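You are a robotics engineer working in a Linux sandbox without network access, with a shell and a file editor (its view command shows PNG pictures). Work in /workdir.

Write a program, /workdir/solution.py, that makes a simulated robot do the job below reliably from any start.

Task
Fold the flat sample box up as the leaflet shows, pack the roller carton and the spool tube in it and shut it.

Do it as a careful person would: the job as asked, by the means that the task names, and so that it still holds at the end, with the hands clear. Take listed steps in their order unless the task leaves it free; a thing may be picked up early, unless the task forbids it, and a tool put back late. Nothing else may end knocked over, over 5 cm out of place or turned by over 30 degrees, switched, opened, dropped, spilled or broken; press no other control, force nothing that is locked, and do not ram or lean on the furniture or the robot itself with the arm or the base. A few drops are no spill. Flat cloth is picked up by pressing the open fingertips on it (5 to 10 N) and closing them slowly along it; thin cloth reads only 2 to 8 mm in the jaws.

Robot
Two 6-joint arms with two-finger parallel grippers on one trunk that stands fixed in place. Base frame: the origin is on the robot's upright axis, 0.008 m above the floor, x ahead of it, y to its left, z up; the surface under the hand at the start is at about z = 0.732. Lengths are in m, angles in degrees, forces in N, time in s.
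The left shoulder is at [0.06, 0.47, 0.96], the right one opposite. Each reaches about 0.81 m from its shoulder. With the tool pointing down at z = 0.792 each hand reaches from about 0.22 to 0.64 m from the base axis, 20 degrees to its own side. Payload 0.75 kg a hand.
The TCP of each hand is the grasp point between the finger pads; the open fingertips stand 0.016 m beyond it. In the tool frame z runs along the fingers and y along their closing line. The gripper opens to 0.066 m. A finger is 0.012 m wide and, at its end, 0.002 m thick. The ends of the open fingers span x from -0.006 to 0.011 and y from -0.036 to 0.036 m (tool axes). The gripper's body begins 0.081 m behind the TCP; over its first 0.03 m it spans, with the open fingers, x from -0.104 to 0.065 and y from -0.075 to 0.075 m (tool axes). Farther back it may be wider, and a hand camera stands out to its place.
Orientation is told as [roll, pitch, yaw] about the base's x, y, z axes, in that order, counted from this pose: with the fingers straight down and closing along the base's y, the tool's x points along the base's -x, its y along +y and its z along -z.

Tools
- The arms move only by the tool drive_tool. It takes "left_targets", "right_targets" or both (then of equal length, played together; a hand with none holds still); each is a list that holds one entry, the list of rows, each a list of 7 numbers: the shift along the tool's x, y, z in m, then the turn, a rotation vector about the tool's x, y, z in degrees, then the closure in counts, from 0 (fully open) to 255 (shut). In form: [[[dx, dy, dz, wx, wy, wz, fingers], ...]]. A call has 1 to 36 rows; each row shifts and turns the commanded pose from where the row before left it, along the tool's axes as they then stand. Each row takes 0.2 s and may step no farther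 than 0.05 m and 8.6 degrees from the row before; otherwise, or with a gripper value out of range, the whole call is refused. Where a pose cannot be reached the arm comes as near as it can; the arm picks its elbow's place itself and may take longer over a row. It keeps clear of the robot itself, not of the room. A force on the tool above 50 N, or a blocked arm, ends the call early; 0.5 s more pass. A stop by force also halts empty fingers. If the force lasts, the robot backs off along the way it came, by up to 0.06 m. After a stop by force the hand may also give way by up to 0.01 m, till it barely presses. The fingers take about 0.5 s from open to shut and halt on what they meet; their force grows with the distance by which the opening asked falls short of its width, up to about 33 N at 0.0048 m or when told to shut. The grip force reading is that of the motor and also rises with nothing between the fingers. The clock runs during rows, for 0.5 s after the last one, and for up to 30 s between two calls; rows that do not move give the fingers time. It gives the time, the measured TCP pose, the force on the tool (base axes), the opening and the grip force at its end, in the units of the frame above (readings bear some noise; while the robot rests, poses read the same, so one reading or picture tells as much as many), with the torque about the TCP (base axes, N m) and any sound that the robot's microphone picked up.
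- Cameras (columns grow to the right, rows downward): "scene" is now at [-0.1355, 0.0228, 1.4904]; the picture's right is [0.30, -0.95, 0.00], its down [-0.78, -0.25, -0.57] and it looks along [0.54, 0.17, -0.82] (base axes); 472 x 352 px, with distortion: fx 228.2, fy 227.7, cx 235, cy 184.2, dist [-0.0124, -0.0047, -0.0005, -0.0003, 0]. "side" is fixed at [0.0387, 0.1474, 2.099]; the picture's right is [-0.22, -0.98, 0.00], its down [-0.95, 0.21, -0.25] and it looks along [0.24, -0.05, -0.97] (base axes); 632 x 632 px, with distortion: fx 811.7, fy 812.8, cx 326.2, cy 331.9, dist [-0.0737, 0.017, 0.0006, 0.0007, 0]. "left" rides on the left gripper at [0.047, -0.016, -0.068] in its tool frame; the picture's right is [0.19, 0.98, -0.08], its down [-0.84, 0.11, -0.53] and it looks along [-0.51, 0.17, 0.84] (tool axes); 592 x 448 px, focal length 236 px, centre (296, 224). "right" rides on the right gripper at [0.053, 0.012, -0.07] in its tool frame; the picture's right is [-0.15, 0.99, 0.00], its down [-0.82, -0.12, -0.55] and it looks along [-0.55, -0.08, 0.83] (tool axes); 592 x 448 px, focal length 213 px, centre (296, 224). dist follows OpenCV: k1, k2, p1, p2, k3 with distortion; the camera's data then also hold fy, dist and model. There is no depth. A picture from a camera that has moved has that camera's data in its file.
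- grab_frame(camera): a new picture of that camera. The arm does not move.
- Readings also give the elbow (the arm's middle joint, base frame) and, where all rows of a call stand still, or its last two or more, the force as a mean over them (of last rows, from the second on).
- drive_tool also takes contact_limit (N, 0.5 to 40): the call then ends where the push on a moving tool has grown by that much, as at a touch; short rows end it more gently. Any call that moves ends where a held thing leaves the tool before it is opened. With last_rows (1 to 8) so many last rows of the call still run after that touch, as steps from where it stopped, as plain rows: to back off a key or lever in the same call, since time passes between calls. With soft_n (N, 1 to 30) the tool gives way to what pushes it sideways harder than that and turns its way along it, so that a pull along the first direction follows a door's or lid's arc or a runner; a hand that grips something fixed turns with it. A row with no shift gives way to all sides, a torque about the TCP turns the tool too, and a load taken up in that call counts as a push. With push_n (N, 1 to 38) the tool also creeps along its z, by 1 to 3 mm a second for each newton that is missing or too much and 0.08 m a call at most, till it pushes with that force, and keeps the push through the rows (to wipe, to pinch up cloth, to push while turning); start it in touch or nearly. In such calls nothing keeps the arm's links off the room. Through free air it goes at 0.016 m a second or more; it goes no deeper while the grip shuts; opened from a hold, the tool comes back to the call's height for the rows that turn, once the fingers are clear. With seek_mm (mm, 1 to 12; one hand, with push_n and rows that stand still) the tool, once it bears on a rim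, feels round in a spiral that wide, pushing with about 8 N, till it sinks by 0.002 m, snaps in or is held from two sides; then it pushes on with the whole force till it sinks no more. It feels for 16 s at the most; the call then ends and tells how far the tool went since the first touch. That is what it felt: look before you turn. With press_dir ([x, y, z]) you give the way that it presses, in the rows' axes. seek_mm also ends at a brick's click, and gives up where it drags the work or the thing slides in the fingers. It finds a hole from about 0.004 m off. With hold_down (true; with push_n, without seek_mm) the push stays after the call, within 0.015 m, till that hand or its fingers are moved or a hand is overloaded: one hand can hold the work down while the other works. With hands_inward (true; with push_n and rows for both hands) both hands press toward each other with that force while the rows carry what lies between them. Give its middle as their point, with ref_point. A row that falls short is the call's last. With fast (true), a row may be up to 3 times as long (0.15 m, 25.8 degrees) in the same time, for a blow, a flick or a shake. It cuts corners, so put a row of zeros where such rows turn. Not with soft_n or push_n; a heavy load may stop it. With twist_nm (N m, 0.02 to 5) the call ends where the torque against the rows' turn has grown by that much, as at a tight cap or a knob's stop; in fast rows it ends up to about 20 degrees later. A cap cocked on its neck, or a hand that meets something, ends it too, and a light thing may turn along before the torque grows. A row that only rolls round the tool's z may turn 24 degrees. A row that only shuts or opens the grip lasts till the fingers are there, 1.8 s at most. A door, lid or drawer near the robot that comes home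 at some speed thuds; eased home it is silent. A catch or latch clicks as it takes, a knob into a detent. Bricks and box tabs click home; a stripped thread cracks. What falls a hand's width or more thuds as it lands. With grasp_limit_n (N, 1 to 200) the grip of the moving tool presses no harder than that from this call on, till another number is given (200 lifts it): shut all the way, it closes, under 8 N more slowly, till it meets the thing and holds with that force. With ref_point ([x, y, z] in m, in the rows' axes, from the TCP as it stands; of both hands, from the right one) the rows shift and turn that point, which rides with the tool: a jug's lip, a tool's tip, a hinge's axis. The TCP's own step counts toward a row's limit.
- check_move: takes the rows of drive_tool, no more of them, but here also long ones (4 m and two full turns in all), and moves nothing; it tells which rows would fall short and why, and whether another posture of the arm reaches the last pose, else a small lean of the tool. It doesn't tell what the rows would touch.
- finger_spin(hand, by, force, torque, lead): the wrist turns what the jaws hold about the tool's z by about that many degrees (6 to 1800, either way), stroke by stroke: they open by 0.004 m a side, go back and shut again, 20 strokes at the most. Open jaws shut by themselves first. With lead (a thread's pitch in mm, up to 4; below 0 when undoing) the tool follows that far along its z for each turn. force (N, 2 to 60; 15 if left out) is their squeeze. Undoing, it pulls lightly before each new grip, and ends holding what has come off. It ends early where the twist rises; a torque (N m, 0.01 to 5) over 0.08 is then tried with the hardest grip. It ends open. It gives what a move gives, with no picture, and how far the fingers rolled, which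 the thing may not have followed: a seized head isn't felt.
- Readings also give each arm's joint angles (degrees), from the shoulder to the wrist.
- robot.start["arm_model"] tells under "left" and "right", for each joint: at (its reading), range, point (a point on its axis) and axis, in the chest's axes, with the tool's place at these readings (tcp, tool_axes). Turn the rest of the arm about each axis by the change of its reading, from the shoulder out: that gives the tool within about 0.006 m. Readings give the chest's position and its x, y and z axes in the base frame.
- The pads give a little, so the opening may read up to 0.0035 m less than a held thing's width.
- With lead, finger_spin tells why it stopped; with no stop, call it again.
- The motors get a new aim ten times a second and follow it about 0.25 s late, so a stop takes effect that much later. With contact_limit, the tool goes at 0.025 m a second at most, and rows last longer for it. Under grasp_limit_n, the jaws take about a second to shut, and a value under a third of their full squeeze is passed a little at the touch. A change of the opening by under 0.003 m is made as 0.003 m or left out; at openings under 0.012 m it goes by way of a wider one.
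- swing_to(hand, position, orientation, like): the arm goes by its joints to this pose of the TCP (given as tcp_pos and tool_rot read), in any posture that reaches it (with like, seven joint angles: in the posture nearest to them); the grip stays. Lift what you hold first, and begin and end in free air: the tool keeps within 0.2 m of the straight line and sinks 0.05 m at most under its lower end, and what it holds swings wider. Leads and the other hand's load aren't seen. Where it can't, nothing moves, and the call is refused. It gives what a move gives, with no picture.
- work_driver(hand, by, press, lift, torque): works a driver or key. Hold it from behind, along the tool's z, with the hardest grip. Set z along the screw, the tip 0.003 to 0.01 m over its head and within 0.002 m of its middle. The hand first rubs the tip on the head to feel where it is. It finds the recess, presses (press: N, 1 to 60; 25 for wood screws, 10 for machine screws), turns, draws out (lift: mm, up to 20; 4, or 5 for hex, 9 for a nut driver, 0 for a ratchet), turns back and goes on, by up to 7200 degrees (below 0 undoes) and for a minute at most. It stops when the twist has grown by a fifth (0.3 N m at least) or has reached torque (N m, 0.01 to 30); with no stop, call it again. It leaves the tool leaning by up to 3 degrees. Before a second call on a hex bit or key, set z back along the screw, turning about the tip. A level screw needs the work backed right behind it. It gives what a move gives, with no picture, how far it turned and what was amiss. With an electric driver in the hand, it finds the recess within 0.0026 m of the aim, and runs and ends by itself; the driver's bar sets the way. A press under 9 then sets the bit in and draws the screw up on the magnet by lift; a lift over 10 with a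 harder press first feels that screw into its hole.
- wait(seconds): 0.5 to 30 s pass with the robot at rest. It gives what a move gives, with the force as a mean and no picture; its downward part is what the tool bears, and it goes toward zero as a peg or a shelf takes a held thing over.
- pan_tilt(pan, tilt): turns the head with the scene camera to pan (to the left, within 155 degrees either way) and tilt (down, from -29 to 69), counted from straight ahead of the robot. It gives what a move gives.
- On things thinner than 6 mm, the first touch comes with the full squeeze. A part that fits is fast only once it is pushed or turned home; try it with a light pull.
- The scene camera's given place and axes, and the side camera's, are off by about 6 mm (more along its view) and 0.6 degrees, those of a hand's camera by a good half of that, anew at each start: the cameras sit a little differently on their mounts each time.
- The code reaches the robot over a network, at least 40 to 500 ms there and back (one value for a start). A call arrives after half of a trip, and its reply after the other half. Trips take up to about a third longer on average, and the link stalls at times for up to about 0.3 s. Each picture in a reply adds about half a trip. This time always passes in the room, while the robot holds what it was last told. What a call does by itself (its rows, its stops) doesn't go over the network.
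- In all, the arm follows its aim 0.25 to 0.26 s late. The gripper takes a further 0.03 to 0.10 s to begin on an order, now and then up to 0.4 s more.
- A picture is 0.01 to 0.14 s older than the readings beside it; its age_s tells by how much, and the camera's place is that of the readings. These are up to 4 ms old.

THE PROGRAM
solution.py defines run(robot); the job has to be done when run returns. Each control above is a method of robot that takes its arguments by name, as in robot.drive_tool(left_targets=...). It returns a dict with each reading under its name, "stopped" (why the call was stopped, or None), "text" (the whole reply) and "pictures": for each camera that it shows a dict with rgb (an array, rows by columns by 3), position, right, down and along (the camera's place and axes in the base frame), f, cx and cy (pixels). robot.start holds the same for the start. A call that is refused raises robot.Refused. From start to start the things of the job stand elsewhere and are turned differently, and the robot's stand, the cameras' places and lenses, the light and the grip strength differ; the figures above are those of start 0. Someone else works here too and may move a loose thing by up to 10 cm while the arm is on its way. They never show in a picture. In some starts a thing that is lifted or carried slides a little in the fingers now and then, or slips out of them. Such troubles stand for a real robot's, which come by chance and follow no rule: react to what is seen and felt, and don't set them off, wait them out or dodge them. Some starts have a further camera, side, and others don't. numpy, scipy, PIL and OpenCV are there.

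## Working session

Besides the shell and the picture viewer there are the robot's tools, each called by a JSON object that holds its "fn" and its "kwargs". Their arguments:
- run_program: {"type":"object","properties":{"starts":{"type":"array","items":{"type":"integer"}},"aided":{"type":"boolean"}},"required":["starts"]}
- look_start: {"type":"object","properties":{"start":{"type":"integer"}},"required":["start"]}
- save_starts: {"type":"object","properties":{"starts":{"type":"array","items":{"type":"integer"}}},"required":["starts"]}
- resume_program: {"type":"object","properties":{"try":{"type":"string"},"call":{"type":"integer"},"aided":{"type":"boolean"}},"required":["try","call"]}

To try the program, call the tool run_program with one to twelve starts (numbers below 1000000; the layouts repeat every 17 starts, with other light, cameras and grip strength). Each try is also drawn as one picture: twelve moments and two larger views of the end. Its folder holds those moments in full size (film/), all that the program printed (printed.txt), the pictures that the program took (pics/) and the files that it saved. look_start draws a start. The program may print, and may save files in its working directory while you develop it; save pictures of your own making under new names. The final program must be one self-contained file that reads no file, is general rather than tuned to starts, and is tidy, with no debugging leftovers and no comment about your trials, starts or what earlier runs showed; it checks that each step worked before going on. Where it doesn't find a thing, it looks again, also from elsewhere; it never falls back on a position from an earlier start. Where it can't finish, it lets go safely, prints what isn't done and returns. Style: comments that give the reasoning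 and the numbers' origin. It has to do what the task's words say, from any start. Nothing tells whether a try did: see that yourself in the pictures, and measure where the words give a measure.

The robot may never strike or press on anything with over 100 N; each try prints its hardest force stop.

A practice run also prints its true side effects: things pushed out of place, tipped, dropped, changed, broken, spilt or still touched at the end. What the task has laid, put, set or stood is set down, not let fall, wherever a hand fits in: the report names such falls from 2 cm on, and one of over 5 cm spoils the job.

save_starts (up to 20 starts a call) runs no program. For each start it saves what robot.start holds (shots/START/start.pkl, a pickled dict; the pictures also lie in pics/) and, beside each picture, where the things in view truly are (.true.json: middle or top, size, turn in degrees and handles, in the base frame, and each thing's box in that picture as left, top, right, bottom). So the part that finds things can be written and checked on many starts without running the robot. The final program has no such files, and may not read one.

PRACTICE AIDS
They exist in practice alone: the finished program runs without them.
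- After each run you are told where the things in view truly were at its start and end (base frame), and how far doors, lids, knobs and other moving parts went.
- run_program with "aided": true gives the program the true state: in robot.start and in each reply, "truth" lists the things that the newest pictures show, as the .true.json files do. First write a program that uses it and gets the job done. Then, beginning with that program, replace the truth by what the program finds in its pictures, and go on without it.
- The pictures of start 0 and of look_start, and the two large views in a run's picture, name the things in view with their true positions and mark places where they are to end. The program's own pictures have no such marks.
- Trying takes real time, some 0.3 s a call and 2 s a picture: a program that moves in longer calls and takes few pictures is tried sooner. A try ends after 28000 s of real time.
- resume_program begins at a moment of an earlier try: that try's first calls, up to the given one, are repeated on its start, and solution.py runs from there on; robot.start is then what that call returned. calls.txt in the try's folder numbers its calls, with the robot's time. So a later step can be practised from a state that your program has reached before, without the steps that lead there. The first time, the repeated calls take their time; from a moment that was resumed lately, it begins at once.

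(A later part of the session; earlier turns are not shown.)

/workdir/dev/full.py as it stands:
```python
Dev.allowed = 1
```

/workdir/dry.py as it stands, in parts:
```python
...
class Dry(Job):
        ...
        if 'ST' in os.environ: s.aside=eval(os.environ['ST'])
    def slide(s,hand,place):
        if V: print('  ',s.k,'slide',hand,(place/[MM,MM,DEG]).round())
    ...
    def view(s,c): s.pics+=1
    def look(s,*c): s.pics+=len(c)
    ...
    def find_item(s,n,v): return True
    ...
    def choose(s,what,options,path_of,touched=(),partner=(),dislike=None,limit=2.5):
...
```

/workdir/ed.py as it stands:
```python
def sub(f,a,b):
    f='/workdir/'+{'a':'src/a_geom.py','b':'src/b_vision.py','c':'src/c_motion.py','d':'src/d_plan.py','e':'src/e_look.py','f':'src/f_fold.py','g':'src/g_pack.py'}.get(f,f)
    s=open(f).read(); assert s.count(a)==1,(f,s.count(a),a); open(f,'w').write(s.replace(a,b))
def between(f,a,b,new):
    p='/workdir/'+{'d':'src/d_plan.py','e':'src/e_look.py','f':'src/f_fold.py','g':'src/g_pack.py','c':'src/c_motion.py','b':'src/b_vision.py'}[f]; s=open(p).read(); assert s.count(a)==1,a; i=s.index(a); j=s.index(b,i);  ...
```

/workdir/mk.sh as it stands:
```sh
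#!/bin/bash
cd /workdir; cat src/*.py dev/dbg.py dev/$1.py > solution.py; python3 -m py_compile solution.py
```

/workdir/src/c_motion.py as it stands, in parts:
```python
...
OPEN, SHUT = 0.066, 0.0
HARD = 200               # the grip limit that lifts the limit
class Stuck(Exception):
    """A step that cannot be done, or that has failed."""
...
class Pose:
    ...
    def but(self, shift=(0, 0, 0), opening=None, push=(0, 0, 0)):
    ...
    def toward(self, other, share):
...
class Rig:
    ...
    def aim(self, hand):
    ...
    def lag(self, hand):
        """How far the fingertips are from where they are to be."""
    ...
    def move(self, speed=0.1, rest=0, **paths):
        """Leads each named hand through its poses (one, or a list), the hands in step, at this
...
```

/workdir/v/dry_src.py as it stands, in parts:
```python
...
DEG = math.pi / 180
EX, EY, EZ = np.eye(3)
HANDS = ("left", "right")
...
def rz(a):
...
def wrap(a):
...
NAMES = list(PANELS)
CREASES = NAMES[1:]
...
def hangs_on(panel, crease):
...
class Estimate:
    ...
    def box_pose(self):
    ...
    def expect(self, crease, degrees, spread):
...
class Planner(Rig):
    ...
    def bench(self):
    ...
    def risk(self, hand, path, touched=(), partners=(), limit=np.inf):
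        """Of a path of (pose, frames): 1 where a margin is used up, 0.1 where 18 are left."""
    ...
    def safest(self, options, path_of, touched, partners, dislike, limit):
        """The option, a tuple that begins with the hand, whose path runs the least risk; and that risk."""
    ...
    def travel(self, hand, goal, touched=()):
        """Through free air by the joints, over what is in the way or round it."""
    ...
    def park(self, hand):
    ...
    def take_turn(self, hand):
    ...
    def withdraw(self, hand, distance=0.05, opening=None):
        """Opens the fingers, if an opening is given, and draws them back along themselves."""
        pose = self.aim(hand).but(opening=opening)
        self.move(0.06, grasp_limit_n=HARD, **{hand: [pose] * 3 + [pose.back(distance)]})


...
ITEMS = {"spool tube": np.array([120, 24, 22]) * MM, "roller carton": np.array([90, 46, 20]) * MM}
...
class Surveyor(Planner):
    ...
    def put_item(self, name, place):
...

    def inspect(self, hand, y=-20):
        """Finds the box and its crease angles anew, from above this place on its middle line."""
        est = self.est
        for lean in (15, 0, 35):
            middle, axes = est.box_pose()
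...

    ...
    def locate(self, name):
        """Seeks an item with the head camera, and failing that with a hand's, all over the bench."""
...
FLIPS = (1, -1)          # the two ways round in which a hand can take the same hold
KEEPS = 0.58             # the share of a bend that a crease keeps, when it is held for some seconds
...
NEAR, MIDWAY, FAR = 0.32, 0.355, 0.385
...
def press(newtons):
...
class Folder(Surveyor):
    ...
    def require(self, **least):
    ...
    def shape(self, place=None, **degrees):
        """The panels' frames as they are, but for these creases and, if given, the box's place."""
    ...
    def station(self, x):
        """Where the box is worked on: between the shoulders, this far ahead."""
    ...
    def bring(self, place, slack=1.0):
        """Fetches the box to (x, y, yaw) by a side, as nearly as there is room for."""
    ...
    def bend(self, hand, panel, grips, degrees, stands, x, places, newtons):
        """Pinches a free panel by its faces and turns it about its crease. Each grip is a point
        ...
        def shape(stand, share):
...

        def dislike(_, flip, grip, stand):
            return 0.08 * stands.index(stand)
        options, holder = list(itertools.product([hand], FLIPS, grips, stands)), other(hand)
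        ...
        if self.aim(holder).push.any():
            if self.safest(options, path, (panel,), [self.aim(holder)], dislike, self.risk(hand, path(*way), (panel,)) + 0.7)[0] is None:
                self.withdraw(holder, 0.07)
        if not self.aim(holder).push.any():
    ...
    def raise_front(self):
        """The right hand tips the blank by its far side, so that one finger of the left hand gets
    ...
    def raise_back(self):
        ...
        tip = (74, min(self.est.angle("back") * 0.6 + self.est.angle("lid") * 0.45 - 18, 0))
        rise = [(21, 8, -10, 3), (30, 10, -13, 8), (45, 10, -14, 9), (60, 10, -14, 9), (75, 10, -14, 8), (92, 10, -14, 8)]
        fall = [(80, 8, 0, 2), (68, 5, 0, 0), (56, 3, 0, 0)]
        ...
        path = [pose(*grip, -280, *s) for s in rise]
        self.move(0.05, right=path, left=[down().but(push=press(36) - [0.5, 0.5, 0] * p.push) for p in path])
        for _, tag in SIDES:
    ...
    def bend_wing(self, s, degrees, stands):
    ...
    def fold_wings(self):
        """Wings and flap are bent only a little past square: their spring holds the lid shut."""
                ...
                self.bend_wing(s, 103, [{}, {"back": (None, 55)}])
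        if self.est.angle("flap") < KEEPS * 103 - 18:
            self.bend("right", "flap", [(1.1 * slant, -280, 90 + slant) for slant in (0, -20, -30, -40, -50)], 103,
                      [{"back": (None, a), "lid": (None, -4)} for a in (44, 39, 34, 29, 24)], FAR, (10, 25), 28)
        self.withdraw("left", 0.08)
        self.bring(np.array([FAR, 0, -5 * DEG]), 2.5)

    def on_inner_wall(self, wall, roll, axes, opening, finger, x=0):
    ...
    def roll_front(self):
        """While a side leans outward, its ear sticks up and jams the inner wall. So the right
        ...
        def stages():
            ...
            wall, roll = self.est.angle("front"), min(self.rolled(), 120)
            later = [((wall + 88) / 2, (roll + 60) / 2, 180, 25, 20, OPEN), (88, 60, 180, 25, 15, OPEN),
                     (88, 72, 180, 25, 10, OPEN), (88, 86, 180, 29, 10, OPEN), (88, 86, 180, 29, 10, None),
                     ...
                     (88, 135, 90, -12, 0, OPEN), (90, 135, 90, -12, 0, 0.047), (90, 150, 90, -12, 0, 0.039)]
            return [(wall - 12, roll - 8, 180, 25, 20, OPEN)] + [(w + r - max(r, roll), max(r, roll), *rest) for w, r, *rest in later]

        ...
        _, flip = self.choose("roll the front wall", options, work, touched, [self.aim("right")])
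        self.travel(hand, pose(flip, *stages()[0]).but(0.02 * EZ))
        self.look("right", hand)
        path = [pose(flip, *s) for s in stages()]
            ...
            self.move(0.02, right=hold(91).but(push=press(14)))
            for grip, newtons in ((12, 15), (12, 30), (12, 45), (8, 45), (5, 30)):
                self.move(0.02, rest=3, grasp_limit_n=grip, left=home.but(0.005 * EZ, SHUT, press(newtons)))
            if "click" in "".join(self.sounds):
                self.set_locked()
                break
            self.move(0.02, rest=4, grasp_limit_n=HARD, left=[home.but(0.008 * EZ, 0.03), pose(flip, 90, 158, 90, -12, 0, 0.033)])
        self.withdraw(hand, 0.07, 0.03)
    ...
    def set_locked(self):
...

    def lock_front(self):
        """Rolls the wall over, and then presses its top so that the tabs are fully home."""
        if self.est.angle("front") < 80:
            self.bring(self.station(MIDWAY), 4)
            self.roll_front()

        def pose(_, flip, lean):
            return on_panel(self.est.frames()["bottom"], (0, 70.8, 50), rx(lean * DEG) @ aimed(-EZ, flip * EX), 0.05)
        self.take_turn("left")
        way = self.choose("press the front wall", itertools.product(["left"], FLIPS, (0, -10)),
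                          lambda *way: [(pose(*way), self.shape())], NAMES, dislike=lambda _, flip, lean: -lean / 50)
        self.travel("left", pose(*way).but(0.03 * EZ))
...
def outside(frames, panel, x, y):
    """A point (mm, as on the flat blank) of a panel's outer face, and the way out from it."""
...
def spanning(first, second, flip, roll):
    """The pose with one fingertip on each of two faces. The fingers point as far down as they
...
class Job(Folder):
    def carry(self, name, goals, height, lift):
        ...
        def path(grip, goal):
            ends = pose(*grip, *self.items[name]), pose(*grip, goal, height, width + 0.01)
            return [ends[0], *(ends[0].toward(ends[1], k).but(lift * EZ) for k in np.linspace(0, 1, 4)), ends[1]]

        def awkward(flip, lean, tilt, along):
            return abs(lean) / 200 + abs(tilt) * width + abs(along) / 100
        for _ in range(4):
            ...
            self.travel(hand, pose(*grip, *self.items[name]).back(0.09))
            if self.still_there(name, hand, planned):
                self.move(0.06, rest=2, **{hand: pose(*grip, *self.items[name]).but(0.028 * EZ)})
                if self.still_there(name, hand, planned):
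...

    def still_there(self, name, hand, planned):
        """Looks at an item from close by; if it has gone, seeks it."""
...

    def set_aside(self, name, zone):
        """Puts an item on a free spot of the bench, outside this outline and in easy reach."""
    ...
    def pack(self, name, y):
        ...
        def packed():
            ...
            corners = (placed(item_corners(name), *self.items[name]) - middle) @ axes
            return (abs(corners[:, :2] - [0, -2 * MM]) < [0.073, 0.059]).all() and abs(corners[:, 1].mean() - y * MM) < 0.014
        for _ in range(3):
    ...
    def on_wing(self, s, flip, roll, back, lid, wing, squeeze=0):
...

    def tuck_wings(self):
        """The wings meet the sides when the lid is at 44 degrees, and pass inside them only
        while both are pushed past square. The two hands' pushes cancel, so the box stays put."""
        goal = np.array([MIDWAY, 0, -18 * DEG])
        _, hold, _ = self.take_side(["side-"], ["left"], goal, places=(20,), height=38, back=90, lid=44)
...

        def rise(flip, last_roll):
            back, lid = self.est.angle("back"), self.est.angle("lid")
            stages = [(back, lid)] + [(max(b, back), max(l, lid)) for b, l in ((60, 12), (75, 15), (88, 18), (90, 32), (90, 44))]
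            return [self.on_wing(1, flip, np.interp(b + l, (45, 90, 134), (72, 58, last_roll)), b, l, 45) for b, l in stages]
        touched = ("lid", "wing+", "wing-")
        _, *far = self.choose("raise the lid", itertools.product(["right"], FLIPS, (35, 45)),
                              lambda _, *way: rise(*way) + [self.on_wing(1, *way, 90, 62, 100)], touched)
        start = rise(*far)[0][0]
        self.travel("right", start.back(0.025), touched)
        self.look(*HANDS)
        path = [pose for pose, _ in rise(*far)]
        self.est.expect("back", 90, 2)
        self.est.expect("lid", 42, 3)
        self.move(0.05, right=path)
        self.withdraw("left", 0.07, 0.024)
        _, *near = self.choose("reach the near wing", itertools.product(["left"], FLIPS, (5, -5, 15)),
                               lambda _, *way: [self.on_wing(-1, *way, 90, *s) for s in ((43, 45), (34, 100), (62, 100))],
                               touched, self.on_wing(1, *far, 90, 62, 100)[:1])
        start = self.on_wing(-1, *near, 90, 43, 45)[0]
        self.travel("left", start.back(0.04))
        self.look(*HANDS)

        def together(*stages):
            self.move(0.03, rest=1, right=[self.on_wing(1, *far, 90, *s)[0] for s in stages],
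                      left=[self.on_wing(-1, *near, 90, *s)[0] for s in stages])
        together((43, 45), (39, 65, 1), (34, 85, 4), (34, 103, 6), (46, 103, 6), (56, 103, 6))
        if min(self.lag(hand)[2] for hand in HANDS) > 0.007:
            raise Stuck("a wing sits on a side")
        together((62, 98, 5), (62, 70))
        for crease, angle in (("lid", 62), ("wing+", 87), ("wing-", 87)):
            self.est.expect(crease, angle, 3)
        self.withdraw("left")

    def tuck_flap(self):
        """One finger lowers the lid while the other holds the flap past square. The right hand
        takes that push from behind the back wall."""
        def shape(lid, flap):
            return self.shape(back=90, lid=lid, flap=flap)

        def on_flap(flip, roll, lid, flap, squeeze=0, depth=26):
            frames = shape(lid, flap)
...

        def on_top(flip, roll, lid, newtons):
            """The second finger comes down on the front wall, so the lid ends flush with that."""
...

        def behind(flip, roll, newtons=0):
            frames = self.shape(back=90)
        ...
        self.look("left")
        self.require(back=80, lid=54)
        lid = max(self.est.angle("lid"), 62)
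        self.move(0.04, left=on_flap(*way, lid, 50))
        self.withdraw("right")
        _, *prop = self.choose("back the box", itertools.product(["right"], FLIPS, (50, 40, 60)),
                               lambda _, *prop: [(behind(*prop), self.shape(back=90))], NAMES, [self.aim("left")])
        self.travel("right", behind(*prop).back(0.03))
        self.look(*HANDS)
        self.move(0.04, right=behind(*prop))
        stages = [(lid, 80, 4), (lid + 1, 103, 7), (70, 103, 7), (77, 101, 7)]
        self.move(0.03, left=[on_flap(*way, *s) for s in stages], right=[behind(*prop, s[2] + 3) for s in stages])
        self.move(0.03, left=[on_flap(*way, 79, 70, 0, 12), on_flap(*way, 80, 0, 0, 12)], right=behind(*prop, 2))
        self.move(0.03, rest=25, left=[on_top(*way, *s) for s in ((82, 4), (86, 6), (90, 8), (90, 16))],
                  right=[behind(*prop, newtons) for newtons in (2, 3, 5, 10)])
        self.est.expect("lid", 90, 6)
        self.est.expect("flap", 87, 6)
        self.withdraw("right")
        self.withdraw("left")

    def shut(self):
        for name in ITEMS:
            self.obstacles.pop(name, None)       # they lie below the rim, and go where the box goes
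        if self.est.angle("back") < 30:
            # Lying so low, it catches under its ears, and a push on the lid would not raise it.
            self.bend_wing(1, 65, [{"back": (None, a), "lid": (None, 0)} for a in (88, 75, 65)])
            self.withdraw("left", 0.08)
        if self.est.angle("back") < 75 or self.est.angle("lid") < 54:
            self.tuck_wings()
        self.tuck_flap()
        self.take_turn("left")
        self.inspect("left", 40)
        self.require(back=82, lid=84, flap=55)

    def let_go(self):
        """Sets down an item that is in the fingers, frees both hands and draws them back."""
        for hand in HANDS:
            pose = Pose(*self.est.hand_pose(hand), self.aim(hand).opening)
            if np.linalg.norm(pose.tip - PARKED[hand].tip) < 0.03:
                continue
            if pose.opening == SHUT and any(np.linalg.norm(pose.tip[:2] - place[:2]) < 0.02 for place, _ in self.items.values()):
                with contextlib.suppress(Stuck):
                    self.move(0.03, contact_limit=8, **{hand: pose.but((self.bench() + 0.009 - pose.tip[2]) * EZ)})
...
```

View /workdir/v/a.png

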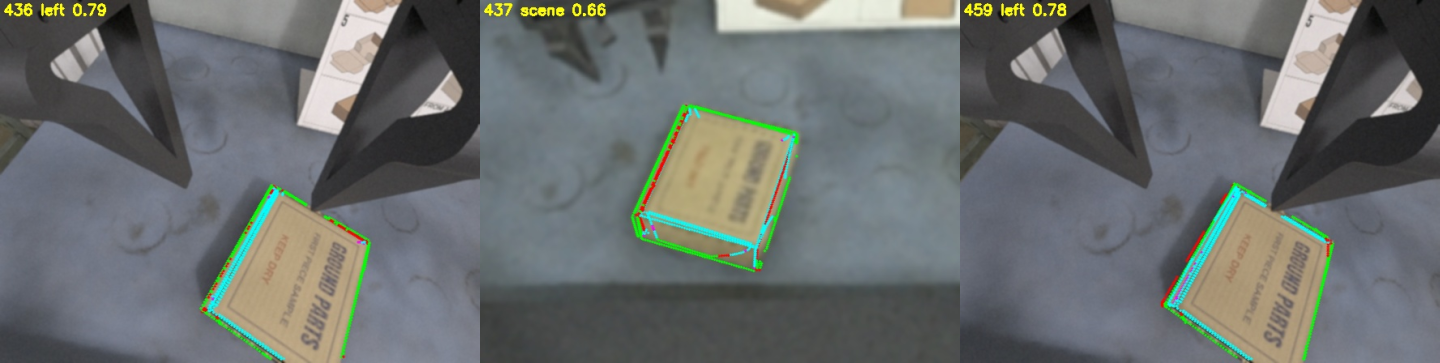

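```bash
cd /workdir && python3 - <<'E'
from ed import *
# roll start
sub('f',"return [(wall - 12, roll - 8, 180, 25, 20, OPEN)] +","return [(max(wall - 22, 18), roll - 8, 180, 25, 20, OPEN)] +")
sub('f',"""        self.travel(hand, pose(flip, *stages()[0]).but(0.02 * EZ))
        self.look("right", hand)""","""        self.travel(hand, pose(flip, *stages()[0]).back(0.025))
        self.look("right", hand)""")
sub('f',"""            for grip, newtons in ((12, 15), (12, 30), (12, 45), (8, 45), (5, 30)):
                self.move(0.02, rest=3, grasp_limit_n=grip, left=home.but(0.005 * EZ, SHUT, press(newtons)))
            if "click" in "".join(self.sounds):
                self.set_locked()
                break
""","""            for grip, newtons in ((12, 15), (12, 30), (12, 45), (8, 40), (5, 25)):
                self.move(0.02, rest=3, grasp_limit_n=grip, left=home.but(0.005 * EZ, SHUT, press(newtons)))
                if "".join(self.sounds).count("click") > 1:
                    break
            if "click" in "".join(self.sounds):
                self.set_locked()
                break
""")
between('f','    def lock_front(self):','        def pose(_, flip, lean):','''    def lock_front(self):
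        if self.est.angle("front") < 36:
            self.raise_front()
        if self.est.angle("front") < 80:
            self.bring(self.station(MIDWAY), 4)
            self.roll_front()
        self.press_front()

    def press_front(self):
        """Presses on the rolled wall's top, so that the tabs are fully home."""
''')
sub('d','''        pose = self.aim(hand).but(opening=opening)
        self.move(0.06, grasp_limit_n=HARD, **{hand: [pose] * 3 + [pose.back(distance)]})''','''        eased = [self.aim(hand).but()] * 3 * bool(self.aim(hand).push.any())
        pose = self.aim(hand).but(opening=opening)
        self.move(0.06, grasp_limit_n=HARD, **{hand: eased + [pose] * 3 + [pose.back(distance)]})''')
sub('f',"rise = [(21, 8, -10, 3), (30, 10, -13, 8), (45, 10, -14, 9), (60, 10, -14, 9), (75, 10, -14, 8), (92, 10, -14, 8)]",
 "rise = [(21, 8, -10, 6), (28, 10, -13, 15), (42, 10, -14, 15), (60, 10, -14, 9), (75, 10, -14, 8), (92, 16, -14, 9)]")
sub('f','left=[down().but(push=press(36) - [0.5, 0.5, 0] * p.push) for p in path]','left=[down().but(push=press(36) - [0.6, 0.6, 0.5] * p.push) for p in path]')
sub('f','''        if self.est.angle("flap") < KEEPS * 103 - 18:
            self.bend("right", "flap", [(1.1 * slant, -280, 90 + slant) for slant in (0, -20, -30, -40, -50)], 103,
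                      [{"back": (None, a), "lid": (None, -4)} for a in (44, 39, 34, 29, 24)], FAR, (10, 25), 28)
        self.withdraw("left", 0.08)
        self.bring(np.array([FAR, 0, -5 * DEG]), 2.5)
''','''        if self.est.angle("flap") < KEEPS * 93 - 18:
            self.bend("right", "flap", [(1.1 * slant, -280, 90 + slant) for slant in (0, -20, -30, -40, -50)], 93,
                      [{"back": (None, a), "lid": (None, 0)} for a in (50, 45, 40, 35, 30)], FAR, (10, 25), 28)
        self.withdraw("left", 0.08)
        self.bring(np.array([FAR, 0, -5 * DEG]), 2.5)
        self.press_front()
''')
# carry
sub('g','''            ends = pose(*grip, *self.items[name]), pose(*grip, goal, height, width + 0.01)
            return [ends[0], *(ends[0].toward(ends[1], k).but(lift * EZ) for k in np.linspace(0, 1, 4)), ends[1]]
''','''            place, level = self.items[name]
            way = np.linspace(place, planned + wrap(goal - planned), 5)
            return [pose(*grip, place, level), *(pose(*grip, at, self.bench() + lift) for at in way),
                    pose(*grip, goal, height, width + 0.01)]
''')
sub('g',"abs(tilt) * width + abs(along) / 100","abs(tilt) / 20 + abs(along) / 100")
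sub('g','''                if self.still_there(name, hand, planned):
                    break''','''                if self.still_there(name, hand, planned, True):
                    break''')
between('g','    def still_there(','    def set_aside(','''    def still_there(self, name, hand, planned, close=False):
        """Looks at an item from above; if it has gone, seeks it. From close by its ends are out
        of view, so its place along itself stays as it was."""
        before = self.items[name][0]
        if not self.find_item(name, self.view(hand)):
            self.park(hand)
            self.locate(name)
            return False
        place = self.items[name][0]
        place[2] = planned[2] + wrap(2 * (place[2] - planned[2])) / 2
        along = rz(place[2])[:, 0]
        if close and abs((place - before) @ along) < 0.025:
            place -= (place - before) @ along * along
        self.put_item(name, place)
        return (abs(place - planned) < [0.02, 0.02, 15 * DEG]).all()

''')
sub('g',"< [0.073, 0.059]).all()","< [0.077, 0.059]).all()")
sub('g',"if pose.opening == SHUT and any(","if pose.opening == SHUT and self.est.opening[hand] > 0.016 and any(\n                    ")
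# closing
between('g','    def tuck_wings(self):','        goal = np.array([MIDWAY','''    def tuck_wings(self):
        """The wings pass inside the sides only while both are pushed past square, and that has
        to be done while the lid is still steep. The hands' pushes cancel, so the box stays put."""
''')
between('g','        def rise(flip, last_roll):','    def tuck_flap(self):','''        def rise(flip, last_roll):
            back, lid = self.est.angle("back"), self.est.angle("lid")
            stages = np.linspace((back, lid), (78, 30), 5)
            return [self.on_wing(1, flip, np.interp(b + l, (45, 85, 108), (72, 58, last_roll)), b, l, 45) for b, l in stages]
        # Back wall, lid, wings, and the push on the wings. The back wall lags if the lid's crease is soft.
        squeeze = [(78, 30, 45), (77, 28, 65, 1), (76, 26, 85, 4), (76, 26, 103, 6), (84, 38, 103, 6), (88, 50, 103, 6), (89, 58, 103, 6)]
        touched = ("lid", "wing+", "wing-")
        _, *far = self.choose("raise the lid", itertools.product(["right"], FLIPS, (45, 55, 35)),
                              lambda _, *way: rise(*way) + [self.on_wing(1, *way, 90, 62, 100)], touched,
                              dislike=lambda _, flip, roll: abs(roll - 50) / 100)
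        path = [pose for pose, _ in rise(*far)]
        self.travel("right", path[0].back(0.025), touched)
        self.look(*HANDS)
        path = [pose for pose, _ in rise(*far)]
        soft = self.est.angle("lid") - 12
        for crease, angle in (("back", 78 - 0.7 * soft), ("lid", 30 + soft), ("back ear+", 85), ("back ear-", 85)):
            self.est.expect(crease, angle, 6)
        self.move(0.05, right=path)
        self.withdraw("left", 0.07, 0.024)
        _, *near = self.choose("reach the near wing", itertools.product(["left"], FLIPS, (5, -5, 15)),
                               lambda _, *way: [self.on_wing(-1, *way, *s) for s in squeeze[::3]],
                               touched, self.on_wing(1, *far, *squeeze[3])[:1])
        self.travel("left", self.on_wing(-1, *near, 76, 26, 45)[0].back(0.04), touched)
        self.look(*HANDS)

        def together(*stages):
            self.move(0.03, rest=1, right=[self.on_wing(1, *far, *s)[0] for s in stages],
                      left=[self.on_wing(-1, *near, *s)[0] for s in stages])
        together(*squeeze)
        # Wings that sit on the sides hold the hands up, or else spread and slip out from under them.
        left, right = (self.lag(hand) @ self.est.box_pose()[1] for hand in HANDS)
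        if min(left[2], right[2]) > 0.007 or left[0] - right[0] > 0.016:
            for crease, angle in (("back", 48), ("lid", 30), ("wing+", 40), ("wing-", 40)):
                self.est.expect(crease, angle, 10)
            raise Stuck("a wing sits on a side")
        together((90, 62, 98, 5), (90, 62, 70))
        for crease, angle in (("back", 88), ("lid", 64), ("wing+", 87), ("wing-", 87), ("back ear+", 90), ("back ear-", 90)):
            self.est.expect(crease, angle, 3)
        self.withdraw("left")

''')
between('g','        def on_top(flip, roll, lid, newtons):','        def behind(','')
sub('g','self.require(back=80, lid=54)','self.require(back=72, lid=54)')
sub('g','''        lid = max(self.est.angle("lid"), 62)''','''        lid = max(self.est.angle("lid") + self.est.angle("back") - 90, 62)''')
sub('g','left=[on_top(*way, *s) for s','left=[self.on_lid(*way, *s) for s')
sub('g','''    def tuck_flap(self):''','''    def on_lid(self, flip, roll, lid, newtons):
        """The second finger comes down on the front wall, so the lid ends flush with that."""
        frames = self.shape(back=90, lid=lid)
        return spanning(outside(frames, "lid", 0, -235), outside(frames, "lid", 0, -268), flip, roll).but(push=press(newtons))

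    def tuck_flap(self):''')
between('g','''        self.est.expect("lid", 90, 6)''','    def let_go(self):','''        self.withdraw("right")

    def press_lid(self):
        lid = min(self.est.angle("lid"), 84)
        _, *way = self.choose("press the lid", itertools.product(["left"], FLIPS, (0, -15, 15)),
                              lambda _, *way: [(self.on_lid(*way, lid, 0), self.shape())], NAMES)
        self.travel("left", self.on_lid(*way, lid, 0).but(0.03 * EZ))
        self.look("left")
        self.move(0.03, rest=25, left=[self.on_lid(*way, *s) for s in ((lid, 4), (90, 8), (90, 20))])

    def shut(self):
        angle = self.est.angle
        for name in ITEMS:
            self.obstacles.pop(name, None)       # they lie below the rim, and go where the box goes
        if angle("back") + angle("lid") < 138:
            # Lying low, the back wall catches under its ears. Nor does a push on a limp lid raise it.
            if angle("back") < 26 or angle("lid") > 30:
                self.bend_wing(1, 65, [{"back": (None, a), "lid": (None, 0)} for a in (88, 75, 65)])
                self.withdraw("left", 0.08)
            if min(angle("wing+"), angle("wing-")) < 40:
                self.fold_wings()
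            self.tuck_wings()
        for _ in range(2):
            if angle("lid") < 76 or angle("flap") < 70:
                self.tuck_flap()
            else:
                self.press_lid()
            flush = self.lag("left")[2] < 0.004
            self.withdraw("left")
            for crease in CREASES:
                self.est.expect(crease, 89, 6 if hangs_on(crease, "lid") else 1.5)
            self.take_turn("left")
            self.inspect("left", 20, (50, 35, 15))
            if flush and angle("lid") > 86:
                break
        self.require(back=82, lid=80 if flush else 86, flap=55, **{"wing+": 55, "wing-": 55})

''')
sub('e','def inspect(self, hand, y=-20):','def inspect(self, hand, y=-20, leans=(15, 0, 35)):')
sub('e','for lean in (15, 0, 35):','for lean in leans:')
E
sed -i 's/^    def slide(s,hand,place):/    def lag(s,h): return 0*Job.lag(s,h)\n    def slide(s,hand,place):/' dry.py; cat dryall.sh; python3 dry.py 7 -v | tail -22
```

```text
#!/bin/bash
cd /workdir; (timeout 570 python3 dry.py 0 1 2 3 4 5 6 7 > v/d1.txt 2>&1 & timeout 570 python3 dry.py 8 9 10 11 12 13 14 15 16 > v/d2.txt 2>&1; wait); cat v/d1.txt v/d2.txt | cut -c1-130 | awk '/START/{s=$2; next} /calls/{next} {print s ":" $0}'
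   8 slide left [409. -36.   4.]
   8  raise the back right 1 0 | 0s
   8  hold the box down left -10 90 25 | 0s
   9  take a side right 1 side- -1 0 0 | 0s
   9 slide right [385.   0.  -0.]
   9  bend the wing+ right 1 (106, -228, 115) {} | 0s
   9  hold the box down left 10 75 0 | 0s
   9  bend the wing+ right 1 (106, -228, 115) {} | 0s
   9  bend the wing- right -1 (-106, -228, 55) {} | wrist=11 0s
   9  bend the wing- right -1 (-106, -228, 55) {} | wrist=11 0s
   9  bend the flap right 1 (0.0, -280, 90) {'back': (None, 40), 'lid': (None, 0)} | 0s
   9  bend the flap right 1 (0.0, -280, 90) {'back': (None, 30), 'lid': (None, 0)} | 0s
   9  press the front wall left 1 0 | 0s
   10  carry the roller carton left (1, -15, 12, 0) 0 0 | 0s
   11  carry the spool tube left (1, 15, 0, 0) 0 3.142 | roller carton=4 card=14 0s
   12  take a side left 1 side- -1 20 -45 | card=5 0s
   12 slide left [355.   0. -18.]
   12  raise the lid right 1 55 | card=15 0s
   12  reach the near wing left -1 15 | card=8 0s
   12  tuck the flap in left 1 -15 | other hand=13 0s
   12  back the box right 1 50 | 0s
   calls 274 pics 115 t 993 cpu 25 station 0.0  2 3 6 7 8 9 12
```

```bash
cd /workdir && python3 - <<'E'
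from ed import *
sub('f',"return 0.08 * stands.index(stand)","return 0.18 * stands.index(stand)")
sub('f',"""            if self.safest(options, path, (panel,), [self.aim(holder)], dislike, self.risk(hand, path(*way), (panel,)) + 0.7)[0] is None:
""","""            bearable = self.risk(hand, path(*way), (panel,)) + dislike(*way) + 0.35
            if self.safest(options, path, (panel,), [self.aim(holder)], dislike, bearable)[0] is None:
""")
E
./dryall.sh; echo 'Dev.allowed = 2' > dev/full.py; ./mk.sh full
```

```text
5:   7 STUCK there is no room to roll the front wall lock_front>roll_front>choose>choose
5:   8  raise the back right 1 -20 | leaflet=-5 0s
5:   8  move the right hand right 0 0 | leaflet=-5 0s
5:   12  move the right hand right 0.09 0.08 | leaflet=-0 0s
```

```bash
cd /workdir; python3 dry.py 5 -v | sed -n '/  6 /,/  9 /p' | cut -c1-150
```

```text
   6  take a side right 1 side+ -1 -20 -30 | other hand=7 card=3 0s
   6 slide right [355.  40.   0.]
   6  raise the front wall left 1 60 0 | other hand=7 0s
   7  take a side right 1 side+ -1 -20 -30 | other hand=10 card=3 0s
   7 slide right [397.  40.   0.]
   7 STUCK there is no room to roll the front wall lock_front>roll_front>choose>choose
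   8  take a side left 1 side- 1 0 10 | 0s
   8 slide left [385.  40.   0.]
   8  raise the back right 1 -20 | wrist=9 leaflet=-5 0s
   8  hold the box down left 10 30 25 | other hand=11 card=9 1s
   8  move the right hand right 0 0 | leaflet=-5 0s
   9  take a side left 1 side+ -1 0 20 | 1s
```

```bash
cd /workdir && python3 - <<'E'
from ed import *
sub('f',"later = [((wall + 88) / 2, (roll + 60) / 2, 180, 25, 20, OPEN),","later = [((wall + 88) / 2, (roll + 60) / 2, 180, 18, 18, OPEN),")
sub('f',"roll - 8, 180, 25, 20, OPEN)] +","roll - 8, 180, 8, 15, OPEN)] +")
E
python3 dry.py 5 0 -v | grep "roll the\|STUCK"; ./mk.sh full
```

```text
   7  roll the front wall left -1 | wrist=8 0s
   7  roll the front wall left -1 | wrist=15 0s
```

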